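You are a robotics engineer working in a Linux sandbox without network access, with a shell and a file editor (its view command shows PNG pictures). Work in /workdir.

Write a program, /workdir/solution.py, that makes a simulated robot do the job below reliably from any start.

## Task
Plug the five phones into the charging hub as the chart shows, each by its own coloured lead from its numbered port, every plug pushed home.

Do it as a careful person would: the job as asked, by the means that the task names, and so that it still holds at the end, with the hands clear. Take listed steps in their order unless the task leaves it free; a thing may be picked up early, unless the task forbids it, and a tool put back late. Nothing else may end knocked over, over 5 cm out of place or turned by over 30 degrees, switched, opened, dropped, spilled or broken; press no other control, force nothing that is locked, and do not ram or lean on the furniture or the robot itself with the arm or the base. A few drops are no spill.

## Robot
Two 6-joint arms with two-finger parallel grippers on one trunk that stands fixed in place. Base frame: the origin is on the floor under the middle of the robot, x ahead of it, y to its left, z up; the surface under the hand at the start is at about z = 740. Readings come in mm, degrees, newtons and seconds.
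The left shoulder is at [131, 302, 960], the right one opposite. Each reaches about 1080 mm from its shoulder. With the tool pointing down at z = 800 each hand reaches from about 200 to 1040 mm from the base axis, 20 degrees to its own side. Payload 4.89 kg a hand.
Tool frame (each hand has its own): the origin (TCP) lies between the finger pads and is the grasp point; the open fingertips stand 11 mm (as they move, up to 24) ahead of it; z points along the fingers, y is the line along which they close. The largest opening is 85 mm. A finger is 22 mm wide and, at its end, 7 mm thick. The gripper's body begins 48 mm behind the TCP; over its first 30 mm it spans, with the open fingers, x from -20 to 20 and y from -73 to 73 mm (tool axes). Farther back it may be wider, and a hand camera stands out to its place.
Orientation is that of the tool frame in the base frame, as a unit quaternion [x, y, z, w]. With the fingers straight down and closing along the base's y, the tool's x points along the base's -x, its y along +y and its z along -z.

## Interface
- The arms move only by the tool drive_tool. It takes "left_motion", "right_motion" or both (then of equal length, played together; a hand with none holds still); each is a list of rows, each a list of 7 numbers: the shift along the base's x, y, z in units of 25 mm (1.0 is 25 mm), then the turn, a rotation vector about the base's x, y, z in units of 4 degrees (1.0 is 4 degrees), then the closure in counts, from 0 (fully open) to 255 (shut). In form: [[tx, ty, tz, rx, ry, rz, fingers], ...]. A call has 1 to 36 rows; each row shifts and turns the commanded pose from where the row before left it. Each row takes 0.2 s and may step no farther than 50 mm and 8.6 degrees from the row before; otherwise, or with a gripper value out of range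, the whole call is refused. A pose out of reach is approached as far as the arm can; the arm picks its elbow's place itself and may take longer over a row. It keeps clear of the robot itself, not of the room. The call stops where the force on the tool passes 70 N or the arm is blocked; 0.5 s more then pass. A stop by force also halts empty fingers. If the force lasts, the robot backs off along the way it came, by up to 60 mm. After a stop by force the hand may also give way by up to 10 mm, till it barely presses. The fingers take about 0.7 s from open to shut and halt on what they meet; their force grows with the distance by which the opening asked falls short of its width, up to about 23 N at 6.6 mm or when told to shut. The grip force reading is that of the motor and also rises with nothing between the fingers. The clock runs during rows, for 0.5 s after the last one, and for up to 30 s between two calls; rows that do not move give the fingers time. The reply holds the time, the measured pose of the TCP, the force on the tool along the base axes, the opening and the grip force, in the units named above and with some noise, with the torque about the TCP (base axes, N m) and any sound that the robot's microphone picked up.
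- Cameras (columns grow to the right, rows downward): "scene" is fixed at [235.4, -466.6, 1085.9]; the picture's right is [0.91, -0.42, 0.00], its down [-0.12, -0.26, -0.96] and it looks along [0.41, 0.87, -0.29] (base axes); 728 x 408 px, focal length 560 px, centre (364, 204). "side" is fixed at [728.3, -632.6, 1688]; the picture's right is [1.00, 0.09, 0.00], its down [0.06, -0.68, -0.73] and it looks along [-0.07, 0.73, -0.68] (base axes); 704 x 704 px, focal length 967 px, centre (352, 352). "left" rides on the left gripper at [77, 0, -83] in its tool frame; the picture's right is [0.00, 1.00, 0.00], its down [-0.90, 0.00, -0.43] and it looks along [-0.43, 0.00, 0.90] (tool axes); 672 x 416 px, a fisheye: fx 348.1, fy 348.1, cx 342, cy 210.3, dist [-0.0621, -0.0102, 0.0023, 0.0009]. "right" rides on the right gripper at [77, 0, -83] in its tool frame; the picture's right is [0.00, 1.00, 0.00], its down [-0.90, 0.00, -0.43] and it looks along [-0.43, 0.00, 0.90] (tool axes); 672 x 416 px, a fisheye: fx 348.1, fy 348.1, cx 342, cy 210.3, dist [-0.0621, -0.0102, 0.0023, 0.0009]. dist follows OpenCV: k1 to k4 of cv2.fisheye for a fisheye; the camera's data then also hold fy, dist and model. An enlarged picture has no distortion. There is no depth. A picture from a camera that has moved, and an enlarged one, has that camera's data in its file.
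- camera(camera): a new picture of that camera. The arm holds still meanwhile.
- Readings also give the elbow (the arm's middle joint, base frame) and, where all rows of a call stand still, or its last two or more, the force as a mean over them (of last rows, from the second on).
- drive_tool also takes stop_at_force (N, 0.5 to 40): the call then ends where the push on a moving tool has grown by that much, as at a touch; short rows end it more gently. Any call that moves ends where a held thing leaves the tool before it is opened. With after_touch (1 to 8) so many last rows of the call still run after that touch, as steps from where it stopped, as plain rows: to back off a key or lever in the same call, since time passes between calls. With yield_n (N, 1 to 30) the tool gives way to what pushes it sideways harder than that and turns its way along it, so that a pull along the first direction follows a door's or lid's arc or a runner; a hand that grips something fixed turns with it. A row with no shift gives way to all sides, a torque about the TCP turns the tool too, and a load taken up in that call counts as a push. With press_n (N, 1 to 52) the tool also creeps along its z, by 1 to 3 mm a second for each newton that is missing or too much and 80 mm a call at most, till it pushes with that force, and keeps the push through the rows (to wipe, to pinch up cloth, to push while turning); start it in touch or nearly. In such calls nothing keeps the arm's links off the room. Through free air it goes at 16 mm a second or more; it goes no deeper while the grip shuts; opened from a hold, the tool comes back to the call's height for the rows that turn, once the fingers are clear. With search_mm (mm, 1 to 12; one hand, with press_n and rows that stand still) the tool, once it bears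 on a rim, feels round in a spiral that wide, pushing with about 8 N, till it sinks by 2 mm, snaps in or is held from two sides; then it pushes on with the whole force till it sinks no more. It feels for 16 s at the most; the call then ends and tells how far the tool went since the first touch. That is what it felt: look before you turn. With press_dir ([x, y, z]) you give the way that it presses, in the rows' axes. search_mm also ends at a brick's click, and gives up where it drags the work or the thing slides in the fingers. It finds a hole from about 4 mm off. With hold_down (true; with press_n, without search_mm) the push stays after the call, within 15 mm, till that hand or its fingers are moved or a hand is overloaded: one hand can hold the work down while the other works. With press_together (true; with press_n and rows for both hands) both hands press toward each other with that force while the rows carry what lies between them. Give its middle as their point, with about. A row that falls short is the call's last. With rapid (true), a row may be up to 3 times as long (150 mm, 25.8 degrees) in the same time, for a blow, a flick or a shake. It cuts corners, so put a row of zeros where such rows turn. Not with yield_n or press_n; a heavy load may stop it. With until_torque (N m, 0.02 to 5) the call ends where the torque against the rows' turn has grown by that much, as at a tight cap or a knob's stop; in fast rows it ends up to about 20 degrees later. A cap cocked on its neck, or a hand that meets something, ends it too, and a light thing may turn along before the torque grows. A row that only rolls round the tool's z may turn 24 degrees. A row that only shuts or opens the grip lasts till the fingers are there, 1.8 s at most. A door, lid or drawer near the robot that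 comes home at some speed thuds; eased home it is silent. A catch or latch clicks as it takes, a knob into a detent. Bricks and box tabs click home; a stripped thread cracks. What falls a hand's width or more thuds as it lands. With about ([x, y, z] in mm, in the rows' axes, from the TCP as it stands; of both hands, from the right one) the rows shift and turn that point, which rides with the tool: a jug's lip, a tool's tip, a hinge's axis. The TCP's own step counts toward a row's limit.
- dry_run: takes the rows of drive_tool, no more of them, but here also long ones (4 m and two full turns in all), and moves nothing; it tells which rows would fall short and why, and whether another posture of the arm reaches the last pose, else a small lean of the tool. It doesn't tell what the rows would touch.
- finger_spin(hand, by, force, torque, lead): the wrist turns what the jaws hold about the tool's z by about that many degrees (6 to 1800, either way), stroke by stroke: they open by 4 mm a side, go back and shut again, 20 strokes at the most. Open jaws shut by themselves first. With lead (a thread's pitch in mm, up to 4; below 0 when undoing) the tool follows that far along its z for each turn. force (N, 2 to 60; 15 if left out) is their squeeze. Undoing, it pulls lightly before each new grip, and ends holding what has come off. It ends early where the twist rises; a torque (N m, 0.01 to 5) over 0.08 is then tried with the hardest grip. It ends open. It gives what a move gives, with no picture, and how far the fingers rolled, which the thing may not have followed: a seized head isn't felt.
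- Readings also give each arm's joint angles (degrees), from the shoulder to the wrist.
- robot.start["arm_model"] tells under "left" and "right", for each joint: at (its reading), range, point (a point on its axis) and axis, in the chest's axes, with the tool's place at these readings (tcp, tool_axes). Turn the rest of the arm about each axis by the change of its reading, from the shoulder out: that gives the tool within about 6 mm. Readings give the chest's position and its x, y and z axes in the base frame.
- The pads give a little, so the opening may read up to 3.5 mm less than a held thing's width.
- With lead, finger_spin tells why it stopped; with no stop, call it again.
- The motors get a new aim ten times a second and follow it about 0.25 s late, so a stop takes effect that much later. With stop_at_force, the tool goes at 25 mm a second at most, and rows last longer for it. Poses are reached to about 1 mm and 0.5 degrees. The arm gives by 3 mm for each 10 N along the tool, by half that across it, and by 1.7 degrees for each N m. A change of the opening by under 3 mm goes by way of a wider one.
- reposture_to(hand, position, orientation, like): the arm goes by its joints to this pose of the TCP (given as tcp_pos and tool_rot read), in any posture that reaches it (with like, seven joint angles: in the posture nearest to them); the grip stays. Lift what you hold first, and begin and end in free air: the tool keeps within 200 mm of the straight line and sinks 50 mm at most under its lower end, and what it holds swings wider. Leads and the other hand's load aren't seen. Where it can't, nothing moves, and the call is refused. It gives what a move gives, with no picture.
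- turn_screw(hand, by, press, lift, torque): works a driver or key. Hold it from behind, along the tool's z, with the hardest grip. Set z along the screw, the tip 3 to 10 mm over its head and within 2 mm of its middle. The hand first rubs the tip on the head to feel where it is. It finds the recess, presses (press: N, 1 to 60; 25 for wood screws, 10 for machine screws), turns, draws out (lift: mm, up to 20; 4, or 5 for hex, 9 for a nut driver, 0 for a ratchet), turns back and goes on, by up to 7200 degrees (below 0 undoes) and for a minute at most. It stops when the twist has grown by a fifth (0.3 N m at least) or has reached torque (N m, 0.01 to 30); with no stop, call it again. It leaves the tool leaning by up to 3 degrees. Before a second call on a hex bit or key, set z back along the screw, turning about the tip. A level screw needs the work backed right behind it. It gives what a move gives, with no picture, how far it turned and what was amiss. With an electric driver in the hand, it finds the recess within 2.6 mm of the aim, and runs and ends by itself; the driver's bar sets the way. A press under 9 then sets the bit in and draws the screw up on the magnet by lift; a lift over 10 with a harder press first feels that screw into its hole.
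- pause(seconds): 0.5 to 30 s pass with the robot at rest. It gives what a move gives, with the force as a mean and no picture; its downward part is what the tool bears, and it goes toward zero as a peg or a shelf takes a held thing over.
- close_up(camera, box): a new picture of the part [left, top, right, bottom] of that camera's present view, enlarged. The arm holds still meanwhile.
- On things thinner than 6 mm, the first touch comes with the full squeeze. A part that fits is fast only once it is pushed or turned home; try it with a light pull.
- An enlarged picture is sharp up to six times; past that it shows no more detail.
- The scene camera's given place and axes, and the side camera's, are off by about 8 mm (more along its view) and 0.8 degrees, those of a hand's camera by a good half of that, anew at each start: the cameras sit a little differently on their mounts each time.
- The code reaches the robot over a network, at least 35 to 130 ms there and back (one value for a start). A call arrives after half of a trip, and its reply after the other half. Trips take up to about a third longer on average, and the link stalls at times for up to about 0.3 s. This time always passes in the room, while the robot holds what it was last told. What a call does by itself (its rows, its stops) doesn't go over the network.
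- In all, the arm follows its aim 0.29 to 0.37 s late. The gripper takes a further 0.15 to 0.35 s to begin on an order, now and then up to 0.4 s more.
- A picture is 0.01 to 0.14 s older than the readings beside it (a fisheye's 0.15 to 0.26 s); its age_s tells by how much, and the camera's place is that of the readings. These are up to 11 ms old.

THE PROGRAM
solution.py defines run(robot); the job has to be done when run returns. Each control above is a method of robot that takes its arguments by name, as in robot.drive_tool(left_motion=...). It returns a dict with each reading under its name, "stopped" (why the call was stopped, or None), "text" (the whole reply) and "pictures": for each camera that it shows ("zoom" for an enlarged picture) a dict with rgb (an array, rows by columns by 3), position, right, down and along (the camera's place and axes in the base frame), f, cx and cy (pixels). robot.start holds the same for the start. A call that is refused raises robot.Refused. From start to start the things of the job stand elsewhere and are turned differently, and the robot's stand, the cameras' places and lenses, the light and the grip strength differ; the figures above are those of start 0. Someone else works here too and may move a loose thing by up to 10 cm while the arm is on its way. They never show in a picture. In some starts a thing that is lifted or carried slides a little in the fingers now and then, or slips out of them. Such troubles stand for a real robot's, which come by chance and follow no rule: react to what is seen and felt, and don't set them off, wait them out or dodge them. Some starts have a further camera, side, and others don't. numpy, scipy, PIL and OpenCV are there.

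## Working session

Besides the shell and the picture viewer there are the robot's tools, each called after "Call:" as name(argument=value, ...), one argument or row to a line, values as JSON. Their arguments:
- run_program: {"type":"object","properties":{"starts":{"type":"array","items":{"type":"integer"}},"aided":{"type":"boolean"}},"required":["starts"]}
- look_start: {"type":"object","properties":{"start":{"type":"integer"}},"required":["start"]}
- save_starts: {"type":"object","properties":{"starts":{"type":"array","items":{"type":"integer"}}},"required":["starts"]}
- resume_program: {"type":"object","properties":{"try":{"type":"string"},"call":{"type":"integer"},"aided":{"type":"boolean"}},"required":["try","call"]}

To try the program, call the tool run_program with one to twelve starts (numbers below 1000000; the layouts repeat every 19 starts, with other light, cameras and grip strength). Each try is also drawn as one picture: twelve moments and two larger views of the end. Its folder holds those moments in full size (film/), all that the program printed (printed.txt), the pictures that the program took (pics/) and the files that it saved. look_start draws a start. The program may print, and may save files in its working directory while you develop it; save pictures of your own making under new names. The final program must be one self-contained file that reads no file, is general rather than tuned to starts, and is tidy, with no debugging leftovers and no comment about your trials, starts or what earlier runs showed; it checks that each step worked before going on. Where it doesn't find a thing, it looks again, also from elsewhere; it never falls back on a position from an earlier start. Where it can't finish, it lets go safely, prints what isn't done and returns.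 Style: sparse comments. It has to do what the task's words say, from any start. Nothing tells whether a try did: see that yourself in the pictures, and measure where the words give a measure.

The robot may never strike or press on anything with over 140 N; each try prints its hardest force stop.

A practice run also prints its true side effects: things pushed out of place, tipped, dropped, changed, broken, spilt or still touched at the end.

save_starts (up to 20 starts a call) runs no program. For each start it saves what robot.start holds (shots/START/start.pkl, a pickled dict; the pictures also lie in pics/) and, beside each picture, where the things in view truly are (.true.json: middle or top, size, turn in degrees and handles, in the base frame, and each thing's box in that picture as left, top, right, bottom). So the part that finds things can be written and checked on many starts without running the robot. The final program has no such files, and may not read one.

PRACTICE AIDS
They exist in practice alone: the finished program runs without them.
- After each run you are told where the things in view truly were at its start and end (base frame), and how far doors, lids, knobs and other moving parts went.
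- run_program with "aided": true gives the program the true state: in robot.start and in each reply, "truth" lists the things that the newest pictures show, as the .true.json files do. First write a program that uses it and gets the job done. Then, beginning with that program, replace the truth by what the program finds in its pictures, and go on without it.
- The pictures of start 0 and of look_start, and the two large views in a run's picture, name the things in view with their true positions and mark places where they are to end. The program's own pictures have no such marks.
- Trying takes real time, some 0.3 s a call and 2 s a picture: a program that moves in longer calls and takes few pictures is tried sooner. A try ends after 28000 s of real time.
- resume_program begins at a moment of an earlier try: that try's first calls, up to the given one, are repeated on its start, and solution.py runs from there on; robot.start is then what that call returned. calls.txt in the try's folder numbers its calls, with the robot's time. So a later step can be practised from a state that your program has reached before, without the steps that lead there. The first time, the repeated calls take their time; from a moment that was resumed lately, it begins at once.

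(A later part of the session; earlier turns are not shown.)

View /workdir/runs/031_start6007/film.png

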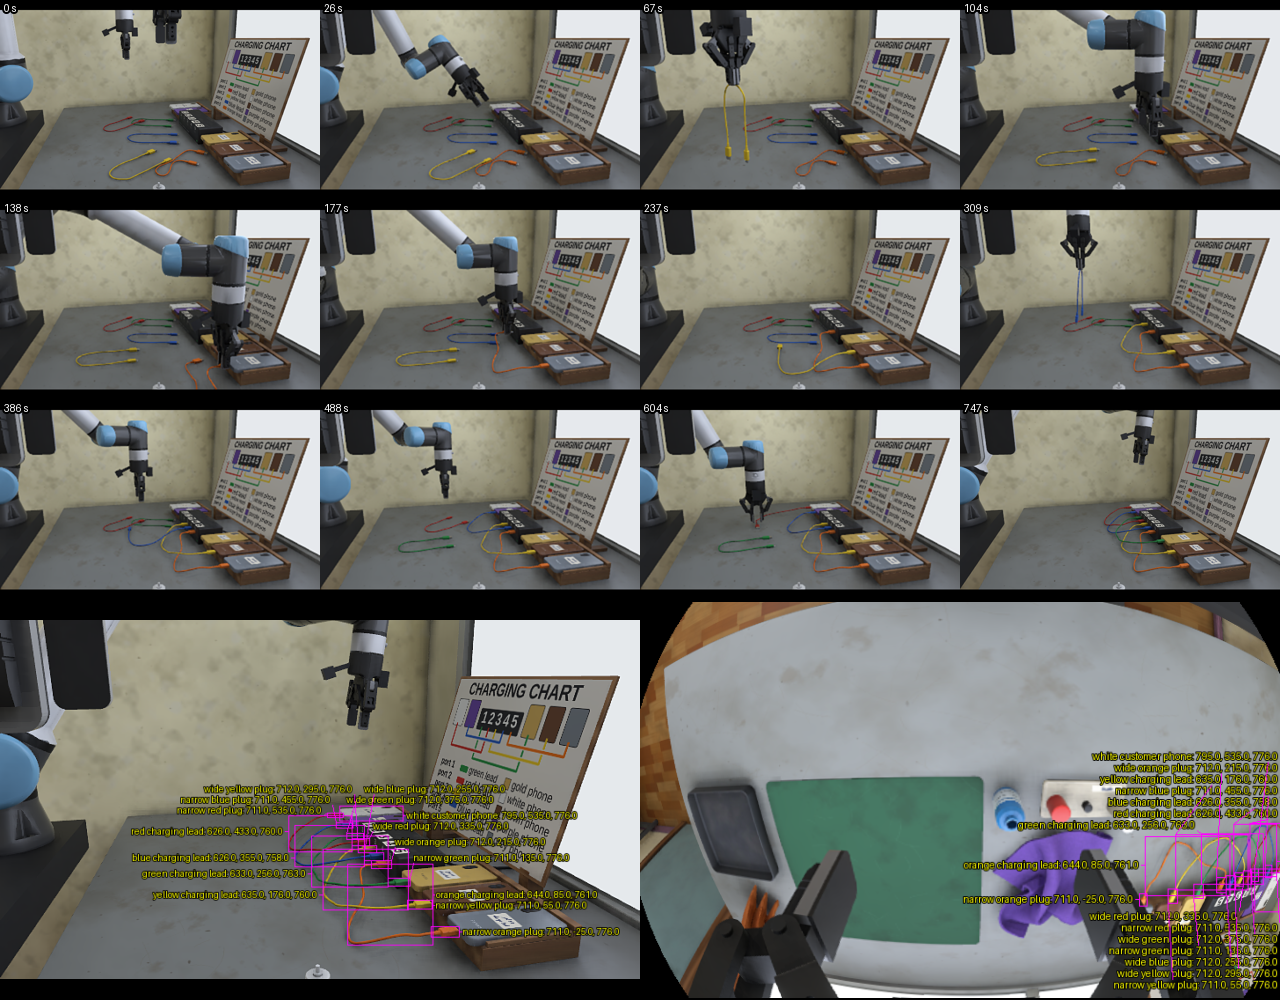

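```bash
cd /workdir && md5sum solution.py && cp solution.py solution_final_c.py && sed -n 1,420p solution.py
```

```text
95d18e5ef4d9dbe445a99b069f3e129f  solution.py
"""Plug five phones into the charging hub as its chart shows.

Once the hub is found, all places are in its frame: the origin is on the table under the
middle port, x points into the hub, y to the left and z up (mm, degrees).
"""
import math
from collections import Counter
from dataclasses import dataclass, replace
from functools import cached_property
from itertools import product

import cv2
import numpy as np
from scipy.ndimage import map_coordinates
from scipy.optimize import least_squares, linear_sum_assignment
from scipy.spatial.transform import Rotation

X, Y, Z = np.eye(3)
POINTING_DOWN = np.diag([-1., 1., -1.])
ROUGH_TABLE = 740.
REACH = (285., 900.)
EASY_YAW = 135.
MAX_SKEW = 30.
FINGER_LENGTH = 24.
FINGER_HALF = 11.
FINGER_THICKNESS = 7.
TABLE_GAP = .8
MIN_BITE = 2.7

PORT_HEIGHT = 36.
PORT_PITCH = 40.
SLOT_PITCH = 80.
HUB_HEIGHT = 53.
PHONE_TOP = 42.
CARRY_HEIGHT = 58.
STAND_OFF = 9.
PUSH = 15.
TUG = 3.5
MAX_STEPS = 60
MAX_SETBACKS = 16

CABLE = 3.6
CABLE_LENGTH = 340.
BODY_HALF = 12.
BOOT_END = 23.
TRACE_STEP = 8.
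HUES = {'red': (-20, 10), 'orange': (10, 35), 'yellow': (35, 75), 'green': (100, 170), 'blue': (200, 240)}
LABEL = {colour: k + 1 for k, colour in enumerate(HUES)}


@dataclass(frozen=True)
class Kind:
    name: str
    width: float
    height: float
    shell: float
    socket: tuple


WIDE = Kind('wide', 16., 8., 9., (13.1, 5.5))
NARROW = Kind('narrow', 12.4, 7.2, 6.5, (9.3, 3.5))


class GiveUp(Exception):
    pass


def vec(*values):
    return np.array(values, float)


def norm(v):
    return np.linalg.norm(v, axis=-1)


def wrap(angle):
    return (angle + 180) % 360 - 180


def turned(angles):
    """Axes (ahead, left, up) for a heading, a nose-up pitch and a roll."""
    yaw, pitch, roll = angles
    return Rotation.from_euler('ZYX', [yaw, -pitch, roll], degrees=True).as_matrix()


def angles_of(axes):
    return Rotation.from_matrix(axes).as_euler('ZYX', degrees=True) * [1, -1, 1]


def heading(yaw):
    return vec(math.cos(math.radians(yaw)), math.sin(math.radians(yaw)), 0)


def lattice(corner, column_step, row_step, columns, rows):
    return corner + np.arange(columns)[None, :, None] * column_step + np.arange(rows)[:, None, None] * row_step


def lookup(image, uv, method=cv2.INTER_LINEAR):
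    uv = uv.astype(np.float32)
    return cv2.remap(image, uv[..., 0], uv[..., 1], method)


def box_image(width, height, step, columns, rows):
    x = np.abs(np.arange(columns) - (columns - 1) / 2)
    y = np.abs(np.arange(rows) - (rows - 1) / 2)
    return np.outer(np.clip(height / 2 / step - y + .5, 0, 1), np.clip(width / 2 / step - x + .5, 0, 1))


def hue_labels(rgb, glare):
    h, s, v = cv2.split(cv2.cvtColor(rgb / 255, cv2.COLOR_RGB2HSV))
    h = (h + 60) % 360 - 60
    h[glare & (h > 25)] -= 9  # overexposed orange leans toward yellow
    labels = np.zeros(h.shape, np.uint8)
    for colour, (low, high) in HUES.items():
        labels[(h >= low) & (h < high) & (s > .3) & (s * v > .05)] = LABEL[colour]
    return cv2.medianBlur(labels, 3)


class View:
    """One picture with its camera, corrected by the hand's calibration."""

    def __init__(self, picture, hand):
        self.rgb = picture['rgb'].astype(np.float32) * hand.balance
        self.glare = picture['rgb'][..., 0] > 243
        self.f, self.centre = picture['f'], vec(picture['cx'], picture['cy'])
        self.dist = picture.get('dist')
        axes = np.array([picture['right'], picture['down'], picture['along']], float).T
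        self.given_axes = hand.frame.T @ Rotation.from_matrix(axes).as_matrix()
        self.given_place = (picture['position'] - hand.origin) @ hand.frame
        self.station = hand.station
        self.remount(hand.mount)

    def remount(self, mount):
        self.place = self.given_place + self.given_axes @ mount[:3]
        self.axes = self.given_axes @ Rotation.from_rotvec(mount[3:], degrees=True).as_matrix()

    def project(self, points):
        q = (points - self.place) @ self.axes
        if self.dist is None:
            return q[..., :2] / np.maximum(q[..., 2:], 1e-3) * self.f + self.centre
        return fisheye(q, self.dist) * self.f + self.centre

    def ray(self, uv):
        xy = (uv - self.centre) / self.f
        return np.concatenate([xy, np.ones_like(xy[..., :1])], -1) @ self.axes.T

    def at_height(self, uv, z):
        ray = self.ray(uv)
        return self.place + ray * ((z - self.place[2]) / np.minimum(ray[..., 2:], -1e-3))

    def sees(self, points, margin=0):
        uv = self.project(points)
        return np.all((uv >= margin) & (uv <= vec(*self.rgb.shape[1::-1]) - 1 - margin), -1)

    def sample(self, points):
        return lookup(self.rgb, self.project(points))

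    def label_at(self, points):
        return lookup(self.labels, self.project(points), cv2.INTER_NEAREST)

    def unmasked(self):
        self.station = (0, 0)
        return self

    @cached_property
    def labels(self):
        """The lead colour at each pixel; 0 on the table, the hub and the racks."""
        labels = hue_labels(cv2.GaussianBlur(self.rgb, (0, 0), .7), self.glare)
        v, u = np.nonzero(labels)
        for z in (0, PHONE_TOP):
            x, y, _ = self.at_height(np.stack([u, v], -1), z).T
            hidden = (x > 2 - 3 * (z > 0)) & (y > self.station[0]) & (y < self.station[1])
            labels[v[hidden], u[hidden]] = 0
        return labels


def fisheye(q, dist):
    r = np.hypot(q[..., 0], q[..., 1]) + 1e-9
    t = np.minimum(np.arctan2(r, q[..., 2]), 1.6)
    return q[..., :2] * (t * np.polyval([*dist[::-1], 1], t * t) / r)[..., None]


class Hand:
    """One arm with its camera. Axes and angles are those of turned(), fingers down at zero."""

    def __init__(self, robot, side):
        self.robot, self.side = robot, side
        self.origin, self.frame = ROUGH_TABLE * Z, np.eye(3)
        self.mount, self.balance = np.zeros(6), np.ones(3, np.float32)
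        self.station = (0, 0)
        self.closure = 0
        self.heard = ''
        self.take(robot.start)
        self.aim_here()
        self.lens = robot.start['pictures'][side]
        view = View(self.lens, self)
        self.eye, self.eye_axes = (view.place - self.p) @ self.axes, self.axes.T @ view.axes
        model = robot.start['arm_model'][side]
        self.foot = np.add(model['point'][0], robot.start['chest position'])
        self.crank = np.subtract(model['tcp'], model['point'][0]) @ model['axis'][1]

    def take(self, reply):
        self.reply = reply
        self.p = (reply[self.side + '_tcp_pos'] - self.origin) @ self.frame
        self.axes = self.frame.T @ Rotation.from_quat(reply[self.side + '_tool_rot']).as_matrix() @ POINTING_DOWN
        self.force = np.array(reply[self.side + '_wrist_force']) @ self.frame
        self.width = reply[self.side + '_width']
        self.heard += ' '.join(line for line in reply['text'].splitlines() if line.startswith('heard'))

    def aim_here(self):
        self.aim, self.angles = self.p.copy(), angles_of(self.axes)

    def shift_frame(self, origin, yaw):
        axes = turned((yaw, 0, 0))
        self.aim, self.angles = (self.aim - origin) @ axes, self.angles - [yaw, 0, 0]
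        self.origin, self.frame = self.origin + self.frame @ origin, self.frame @ axes
        self.take(self.reply)

    def reachable(self, p):
        out = (p - (self.foot - self.origin) @ self.frame) * [1, 1, 0]
        distance = norm(out)[..., None]
        return p + out * (np.clip(distance, *REACH) / distance - 1)

    def nearest_yaw(self, p, yaw):
        """The heading nearest to this one that the wrist can turn to at a place."""
        x, y, _ = p - (self.foot - self.origin) @ self.frame
        middle = math.degrees(math.atan2(y, x) - math.asin(self.crank / max(math.hypot(x, y), REACH[0])))
        return np.clip(np.clip(yaw, middle - 170, middle + 170), -175, 175)

    def drive(self, rows, **options):
        for k in range(0, len(rows), 36):
            self.take(self.robot.drive_tool(**{self.side + '_motion': rows[k:k + 36]}, **options))
            if self.reply['stopped']:
                return False
        return True

    def move(self, *poses, step=45., rest=0, **options):
        """Go through (place, angles) poses; None keeps the angles. False if the move was cut short."""
        rows = []
        for p, angles in poses:
            start = np.r_[self.aim, self.angles]
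            goal = np.r_[p, self.angles if angles is None else angles]
            count = max(1, math.ceil(1.5 * max(norm((goal - start)[:3]) / step, norm((goal - start)[3:]) / 7.5)))
            for t in np.arange(1, count + 1) / count:
                pose = start + (goal - start) * t * t * (3 - 2 * t)
                turn = Rotation.from_matrix(turned(pose[3:]) @ turned(self.angles).T).as_rotvec(degrees=True)
                rows.append([*(self.frame @ (pose[:3] - self.aim) / 25), *(self.frame @ turn / 4), self.closure])
                self.aim, self.angles = pose[:3], pose[3:]
        done = self.drive(rows + [[0] * 6 + [self.closure]] * rest, **options)
        if not done or norm(self.p - self.aim) > 9:
            self.aim_here()
            return False
        return True

    def settle(self, goal, tolerance, tries=6):
        """Correct the aim till the measured place is within the tolerance of each axis."""
        for _ in range(tries):
            if np.all(np.abs(goal - self.p) <= tolerance):
                return
            self.move((self.aim + .6 * (goal - self.p), None))

    def open_to(self, width):
        self.closure = int(np.clip(round((85.2 - width) * 3), 0, 255))
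        if not self.drive([[0] * 6 + [self.closure]]):
            self.aim_here()

    def travel(self, p, angles, level=95., rest=0):
        """Go to a pose with the fingertips above everything on the table."""
        p = self.reachable(p)
        level += FINGER_LENGTH
        poses = [(p, angles)]
        if norm((p - self.aim)[:2]) > 8 or norm(self.angles - angles) > 8:
            if p[2] < level:
                poses.insert(0, (vec(*p[:2], level), angles))
            if self.aim[2] < level - 1:
                poses.insert(0, (vec(*self.aim[:2], level), None))
        return self.move(*poses, rest=rest)

    def place_eye(self, place, angles, level=60.):
        self.travel(place - turned(angles) @ self.eye, angles, level, rest=2)

    def face(self, target, angles, distance):
        self.place_eye(target - distance * turned(angles) @ self.eye_axes[:, 2], angles)

    def enlarge(self, box):
        reply = self.robot.close_up(camera=self.side, box=[int(round(b)) for b in box])
        return View(reply['pictures']['zoom'], self)

    def look_at(self, target, radius):
        """An enlarged picture of what lies within the radius of the target."""
        lens = self.lens
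        q = ((target - self.p) @ self.axes - self.eye) @ self.eye_axes - self.mount[:3]
        rows, columns = lens['rgb'].shape[:2]
        half = np.clip(lens['f'] * math.atan(radius / norm(q)), 50, rows / 2)
        middle = fisheye(q, lens['dist']) * lens['f'] + [lens['cx'], lens['cy']]
        middle = np.clip(middle, half, [columns - half, rows - half])
        return self.enlarge([*(middle - half), *(middle + half)])

    def look_wide(self):
        return View(self.robot.camera(camera=self.side)['pictures'][self.side], self)


def find_hub(view):
    """The hub's number tiles in a wide picture: match, place of the middle port, heading."""
    step, size = 2., 131
    template = np.zeros((size, size))
    for k in range(-2, 3):
        tile = box_image(28, 28, step, size, size) - .45 * box_image(12, 18, step, size, size)
        template += np.roll(tile, int(k * PORT_PITCH / step), 1)
    template = cv2.GaussianBlur(template[53:78, 11:120].astype(np.float32), (0, 0), 1)
    best = (0, None, 0)
    for yaw in range(-30, 31, 2):
        axes = turned((yaw, 0, 0))
        corner = vec(*view.place[:2], HUB_HEIGHT) + axes @ vec(0, -600, 0)
        points = lattice(corner, step * axes[:, 1], step * axes[:, 0], 600, 330)
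        image = view.sample(points).min(2)
        contrast = cv2.matchTemplate(image, template, cv2.TM_CCOEFF) / (template.var() * template.size)
        match = cv2.matchTemplate(image, template, cv2.TM_CCOEFF_NORMED) * np.clip(contrast / 70, 0, 1)
        row, column = np.unravel_index(match.argmax(), match.shape)
        if match[row, column] > best[0]:
            best = (match[row, column], (points[row + 12, column + 54] - 17 * axes[:, 0]) * [1, 1, 0], yaw)
    return best


def find_socket(view, guess, kind, reach, side=Y):
    """The light rim of a socket near a guess in the front plane: its middle and how well it matches."""
    step = .1
    width, height = kind.socket
    size = int((width + 3) / step) | 1, int((height + 3) / step) | 1
    outer, inner, core = (box_image(width + d, height + d, step, *size) for d in (1.4, 0, -1.8))
    template = (outer - inner) / (outer - inner).sum() - (inner - core) / (inner - core).sum()
    n = int(reach / step)
    corner = guess - step * (side * (size[0] // 2 + n) + Z * (size[1] // 2 + n))
    points = lattice(corner, step * side, step * Z, size[0] + 2 * n, size[1] + 2 * n)
    image = np.log(view.sample(points).min(2) + 20)
    match = cv2.GaussianBlur(cv2.matchTemplate(image, template.astype(np.float32), cv2.TM_CCORR), (0, 0), 1)
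    row, column = np.add(np.unravel_index(match[1:-1, 1:-1].argmax(), (2 * n - 1, 2 * n - 1)), 1)
    place = guess + step * (side * (column - n + peak(*match[row, column - 1:column + 2]))
                            + Z * (row - n + peak(*match[row - 1:row + 2, column])))
    patch = image[row:row + size[1], column:column + size[0]]
    y, x = (np.indices(patch.shape) - (vec(*patch.shape)[:, None, None] - 1) / 2) * step
    rim, hole = outer - inner > .5, inner - core > .5
    ends, lower, left = np.abs(x) - width / 2 > np.abs(y) - height / 2, y <= 0, x <= 0
    contrast = min(np.median(patch[rim & part]) - np.median(patch[hole & part])
                   for part in (ends & left, ends & ~left, ~ends & lower, ~ends & ~lower))
    return place, contrast if view.sees(place, 15) else 0


def peak(before, top, after):
    return np.clip((after - before) / (2 * (2 * top - before - after) + 1e-9), -1, 1)


def hub_ports(pose):
    return pose[:3] + np.arange(2, -3, -1)[:, None] * PORT_PITCH * heading(pose[3] + 90)


def find_ports(view, pose, reach):
    """The hub's ports at about this pose, or a little nearer or farther: their indices and their pixels."""
    for scale in (1, 1.03, .97, 1.06, .94, 1.09, .91):
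        ports = hub_ports(np.r_[view.place + scale * (pose[:3] - view.place), pose[3]])
        found = [find_socket(view, port, WIDE, reach, heading(pose[3] + 90)) for port in ports]
        index = [k for k, (_, contrast) in enumerate(found) if contrast > .12]
        if len(index) >= 4:
            return index, view.project(np.array([found[k][0] for k in index]))
    return None


def calibrate(hand):
    """Find the hub's ports from several sides; that also tells how the camera sits on the hand."""
    guess = vec(0, 0, PORT_HEIGHT, 0, *hand.mount)
    spread = vec(10, 10, 10, 3, 6, 6, 6, .6, .6, .6)
    state, seen = guess, []

    def errors(x):
        out = [(x - guess) / spread]
        for view, index, uv in seen:
            view.remount(x[4:])
            ports = hub_ports(x)[index]
            out.append(((view.project(ports) - uv) * norm(ports - view.place)[:, None] / view.f).ravel() / .2)
        return np.concatenate(out)

    looks = [(0, 35, 290), (0, 52, 235), (32, 40, 235), (20, 12, 235), (0, 0, 225), (-20, 12, 235), (-32, 40, 235)]
    for yaw, pitch, distance in looks:
        hand.face(state[:3], (yaw, pitch, 0), distance)
        view = hand.look_at(state[:3], 108)
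        ports = find_ports(view, state, 9 if len(seen) > 2 else 18)
        if ports:
            seen.append((view, *ports))
            fit = least_squares(errors, state, loss='soft_l1', f_scale=2)
            state, hand.mount = fit.x, fit.x[4:]
    if len(seen) < 5 or np.median(np.abs(fit.fun[10:])) > 2:
        hand.mount = guess[4:]
        return False
    hand.shift_frame(state[:3] - PORT_HEIGHT * Z, state[3])
    return True


def find_phones(hand, angles):
    """The socket and the colour of each phone in the racks beside the hub."""
    phones = []
    for sign in (1, -1):
        middle = vec(0, sign * 3 * SLOT_PITCH, PORT_HEIGHT)
        hand.face(middle, angles, 270)
        view = hand.look_at(middle, 118)
        for slot in (2, 3, 4):
            place, contrast = find_socket(view, vec(0, sign * slot * SLOT_PITCH, PORT_HEIGHT), NARROW, 9)
            if contrast > .12:
                place = view.at_height(view.project(place), PORT_HEIGHT)
                front = lattice(place + vec(0, -22, -2), Y, Z, 45, 5)[:, np.abs(np.arange(-22, 23)) > 8]
                phones.append((place, np.median(view.sample(front), (0, 1))))
    return phones


def read_chart(view):
    """The chart's table, from port 1 down: the lead's colour and the phone's colour patch."""
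    up = vec(math.sin(math.radians(15)), 0, math.cos(math.radians(15)))
    sheet = lattice(vec(180, 300, 70) + 330 * up, -Y, -up, 600, 400)
    image, labels = view.sample(sheet), view.label_at(sheet)
    choices = []
    for colour in HUES:
```

```bash
cd /workdir && grep -n "note(\|truth\|open(\|imwrite\|pickle\|random\|HARD\|print(" solution.py; echo ---; grep -n "#" solution.py; echo ---; for d in runs/031_start*; do echo "$d: $(cat $d/printed.txt | tr '\n' ' ')"; done; md5sum solution.py
```

```text
1353:        print(f'Stopped: {reason!r}')
1356:    print('Not done: ' + ', '.join(missing) if missing else 'All ten plugs are home.')
---
112:    h[glare & (h > 25)] -= 9  # overexposed orange leans toward yellow
516:        if plug.gripped:  # the pads mirror the colour of its sides
518:        if plug.seated:  # and so does the face around the socket
593:        mask = np.uint8((parts > 0) & (stats[parts, cv2.CC_STAT_AREA] > 20))  # smaller specks are glints
659:    best = np.argmax(scores - 2 * bends)  # at a crossing the smoother way is the true one
1042:        for _ in range(4):  # the fingertips must be off the table as they shut
1111:        if grip is None and self.setbacks[plug.colour] > 3:  # let the fingers press hanging cables down
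1116:        if closed and abs(roll) > 12 and 1.2 < hand.width - plug.kind.width < 2.6:  # caught across its corners
---
runs/031_start6000: All ten plugs are home. 
runs/031_start6001: All ten plugs are home. 
runs/031_start6002: All ten plugs are home. 
runs/031_start6003: All ten plugs are home. 
runs/031_start6004: All ten plugs are home. 
runs/031_start6005: All ten plugs are home. 
runs/031_start6006: All ten plugs are home. 
runs/031_start6007: All ten plugs are home. 
runs/031_start6008: All ten plugs are home. 
runs/031_start6009: All ten plugs are home. 
runs/031_start6010: All ten plugs are home. 
runs/031_start6011: All ten plugs are home. 
95d18e5ef4d9dbe445a99b069f3e129f  solution.py
```

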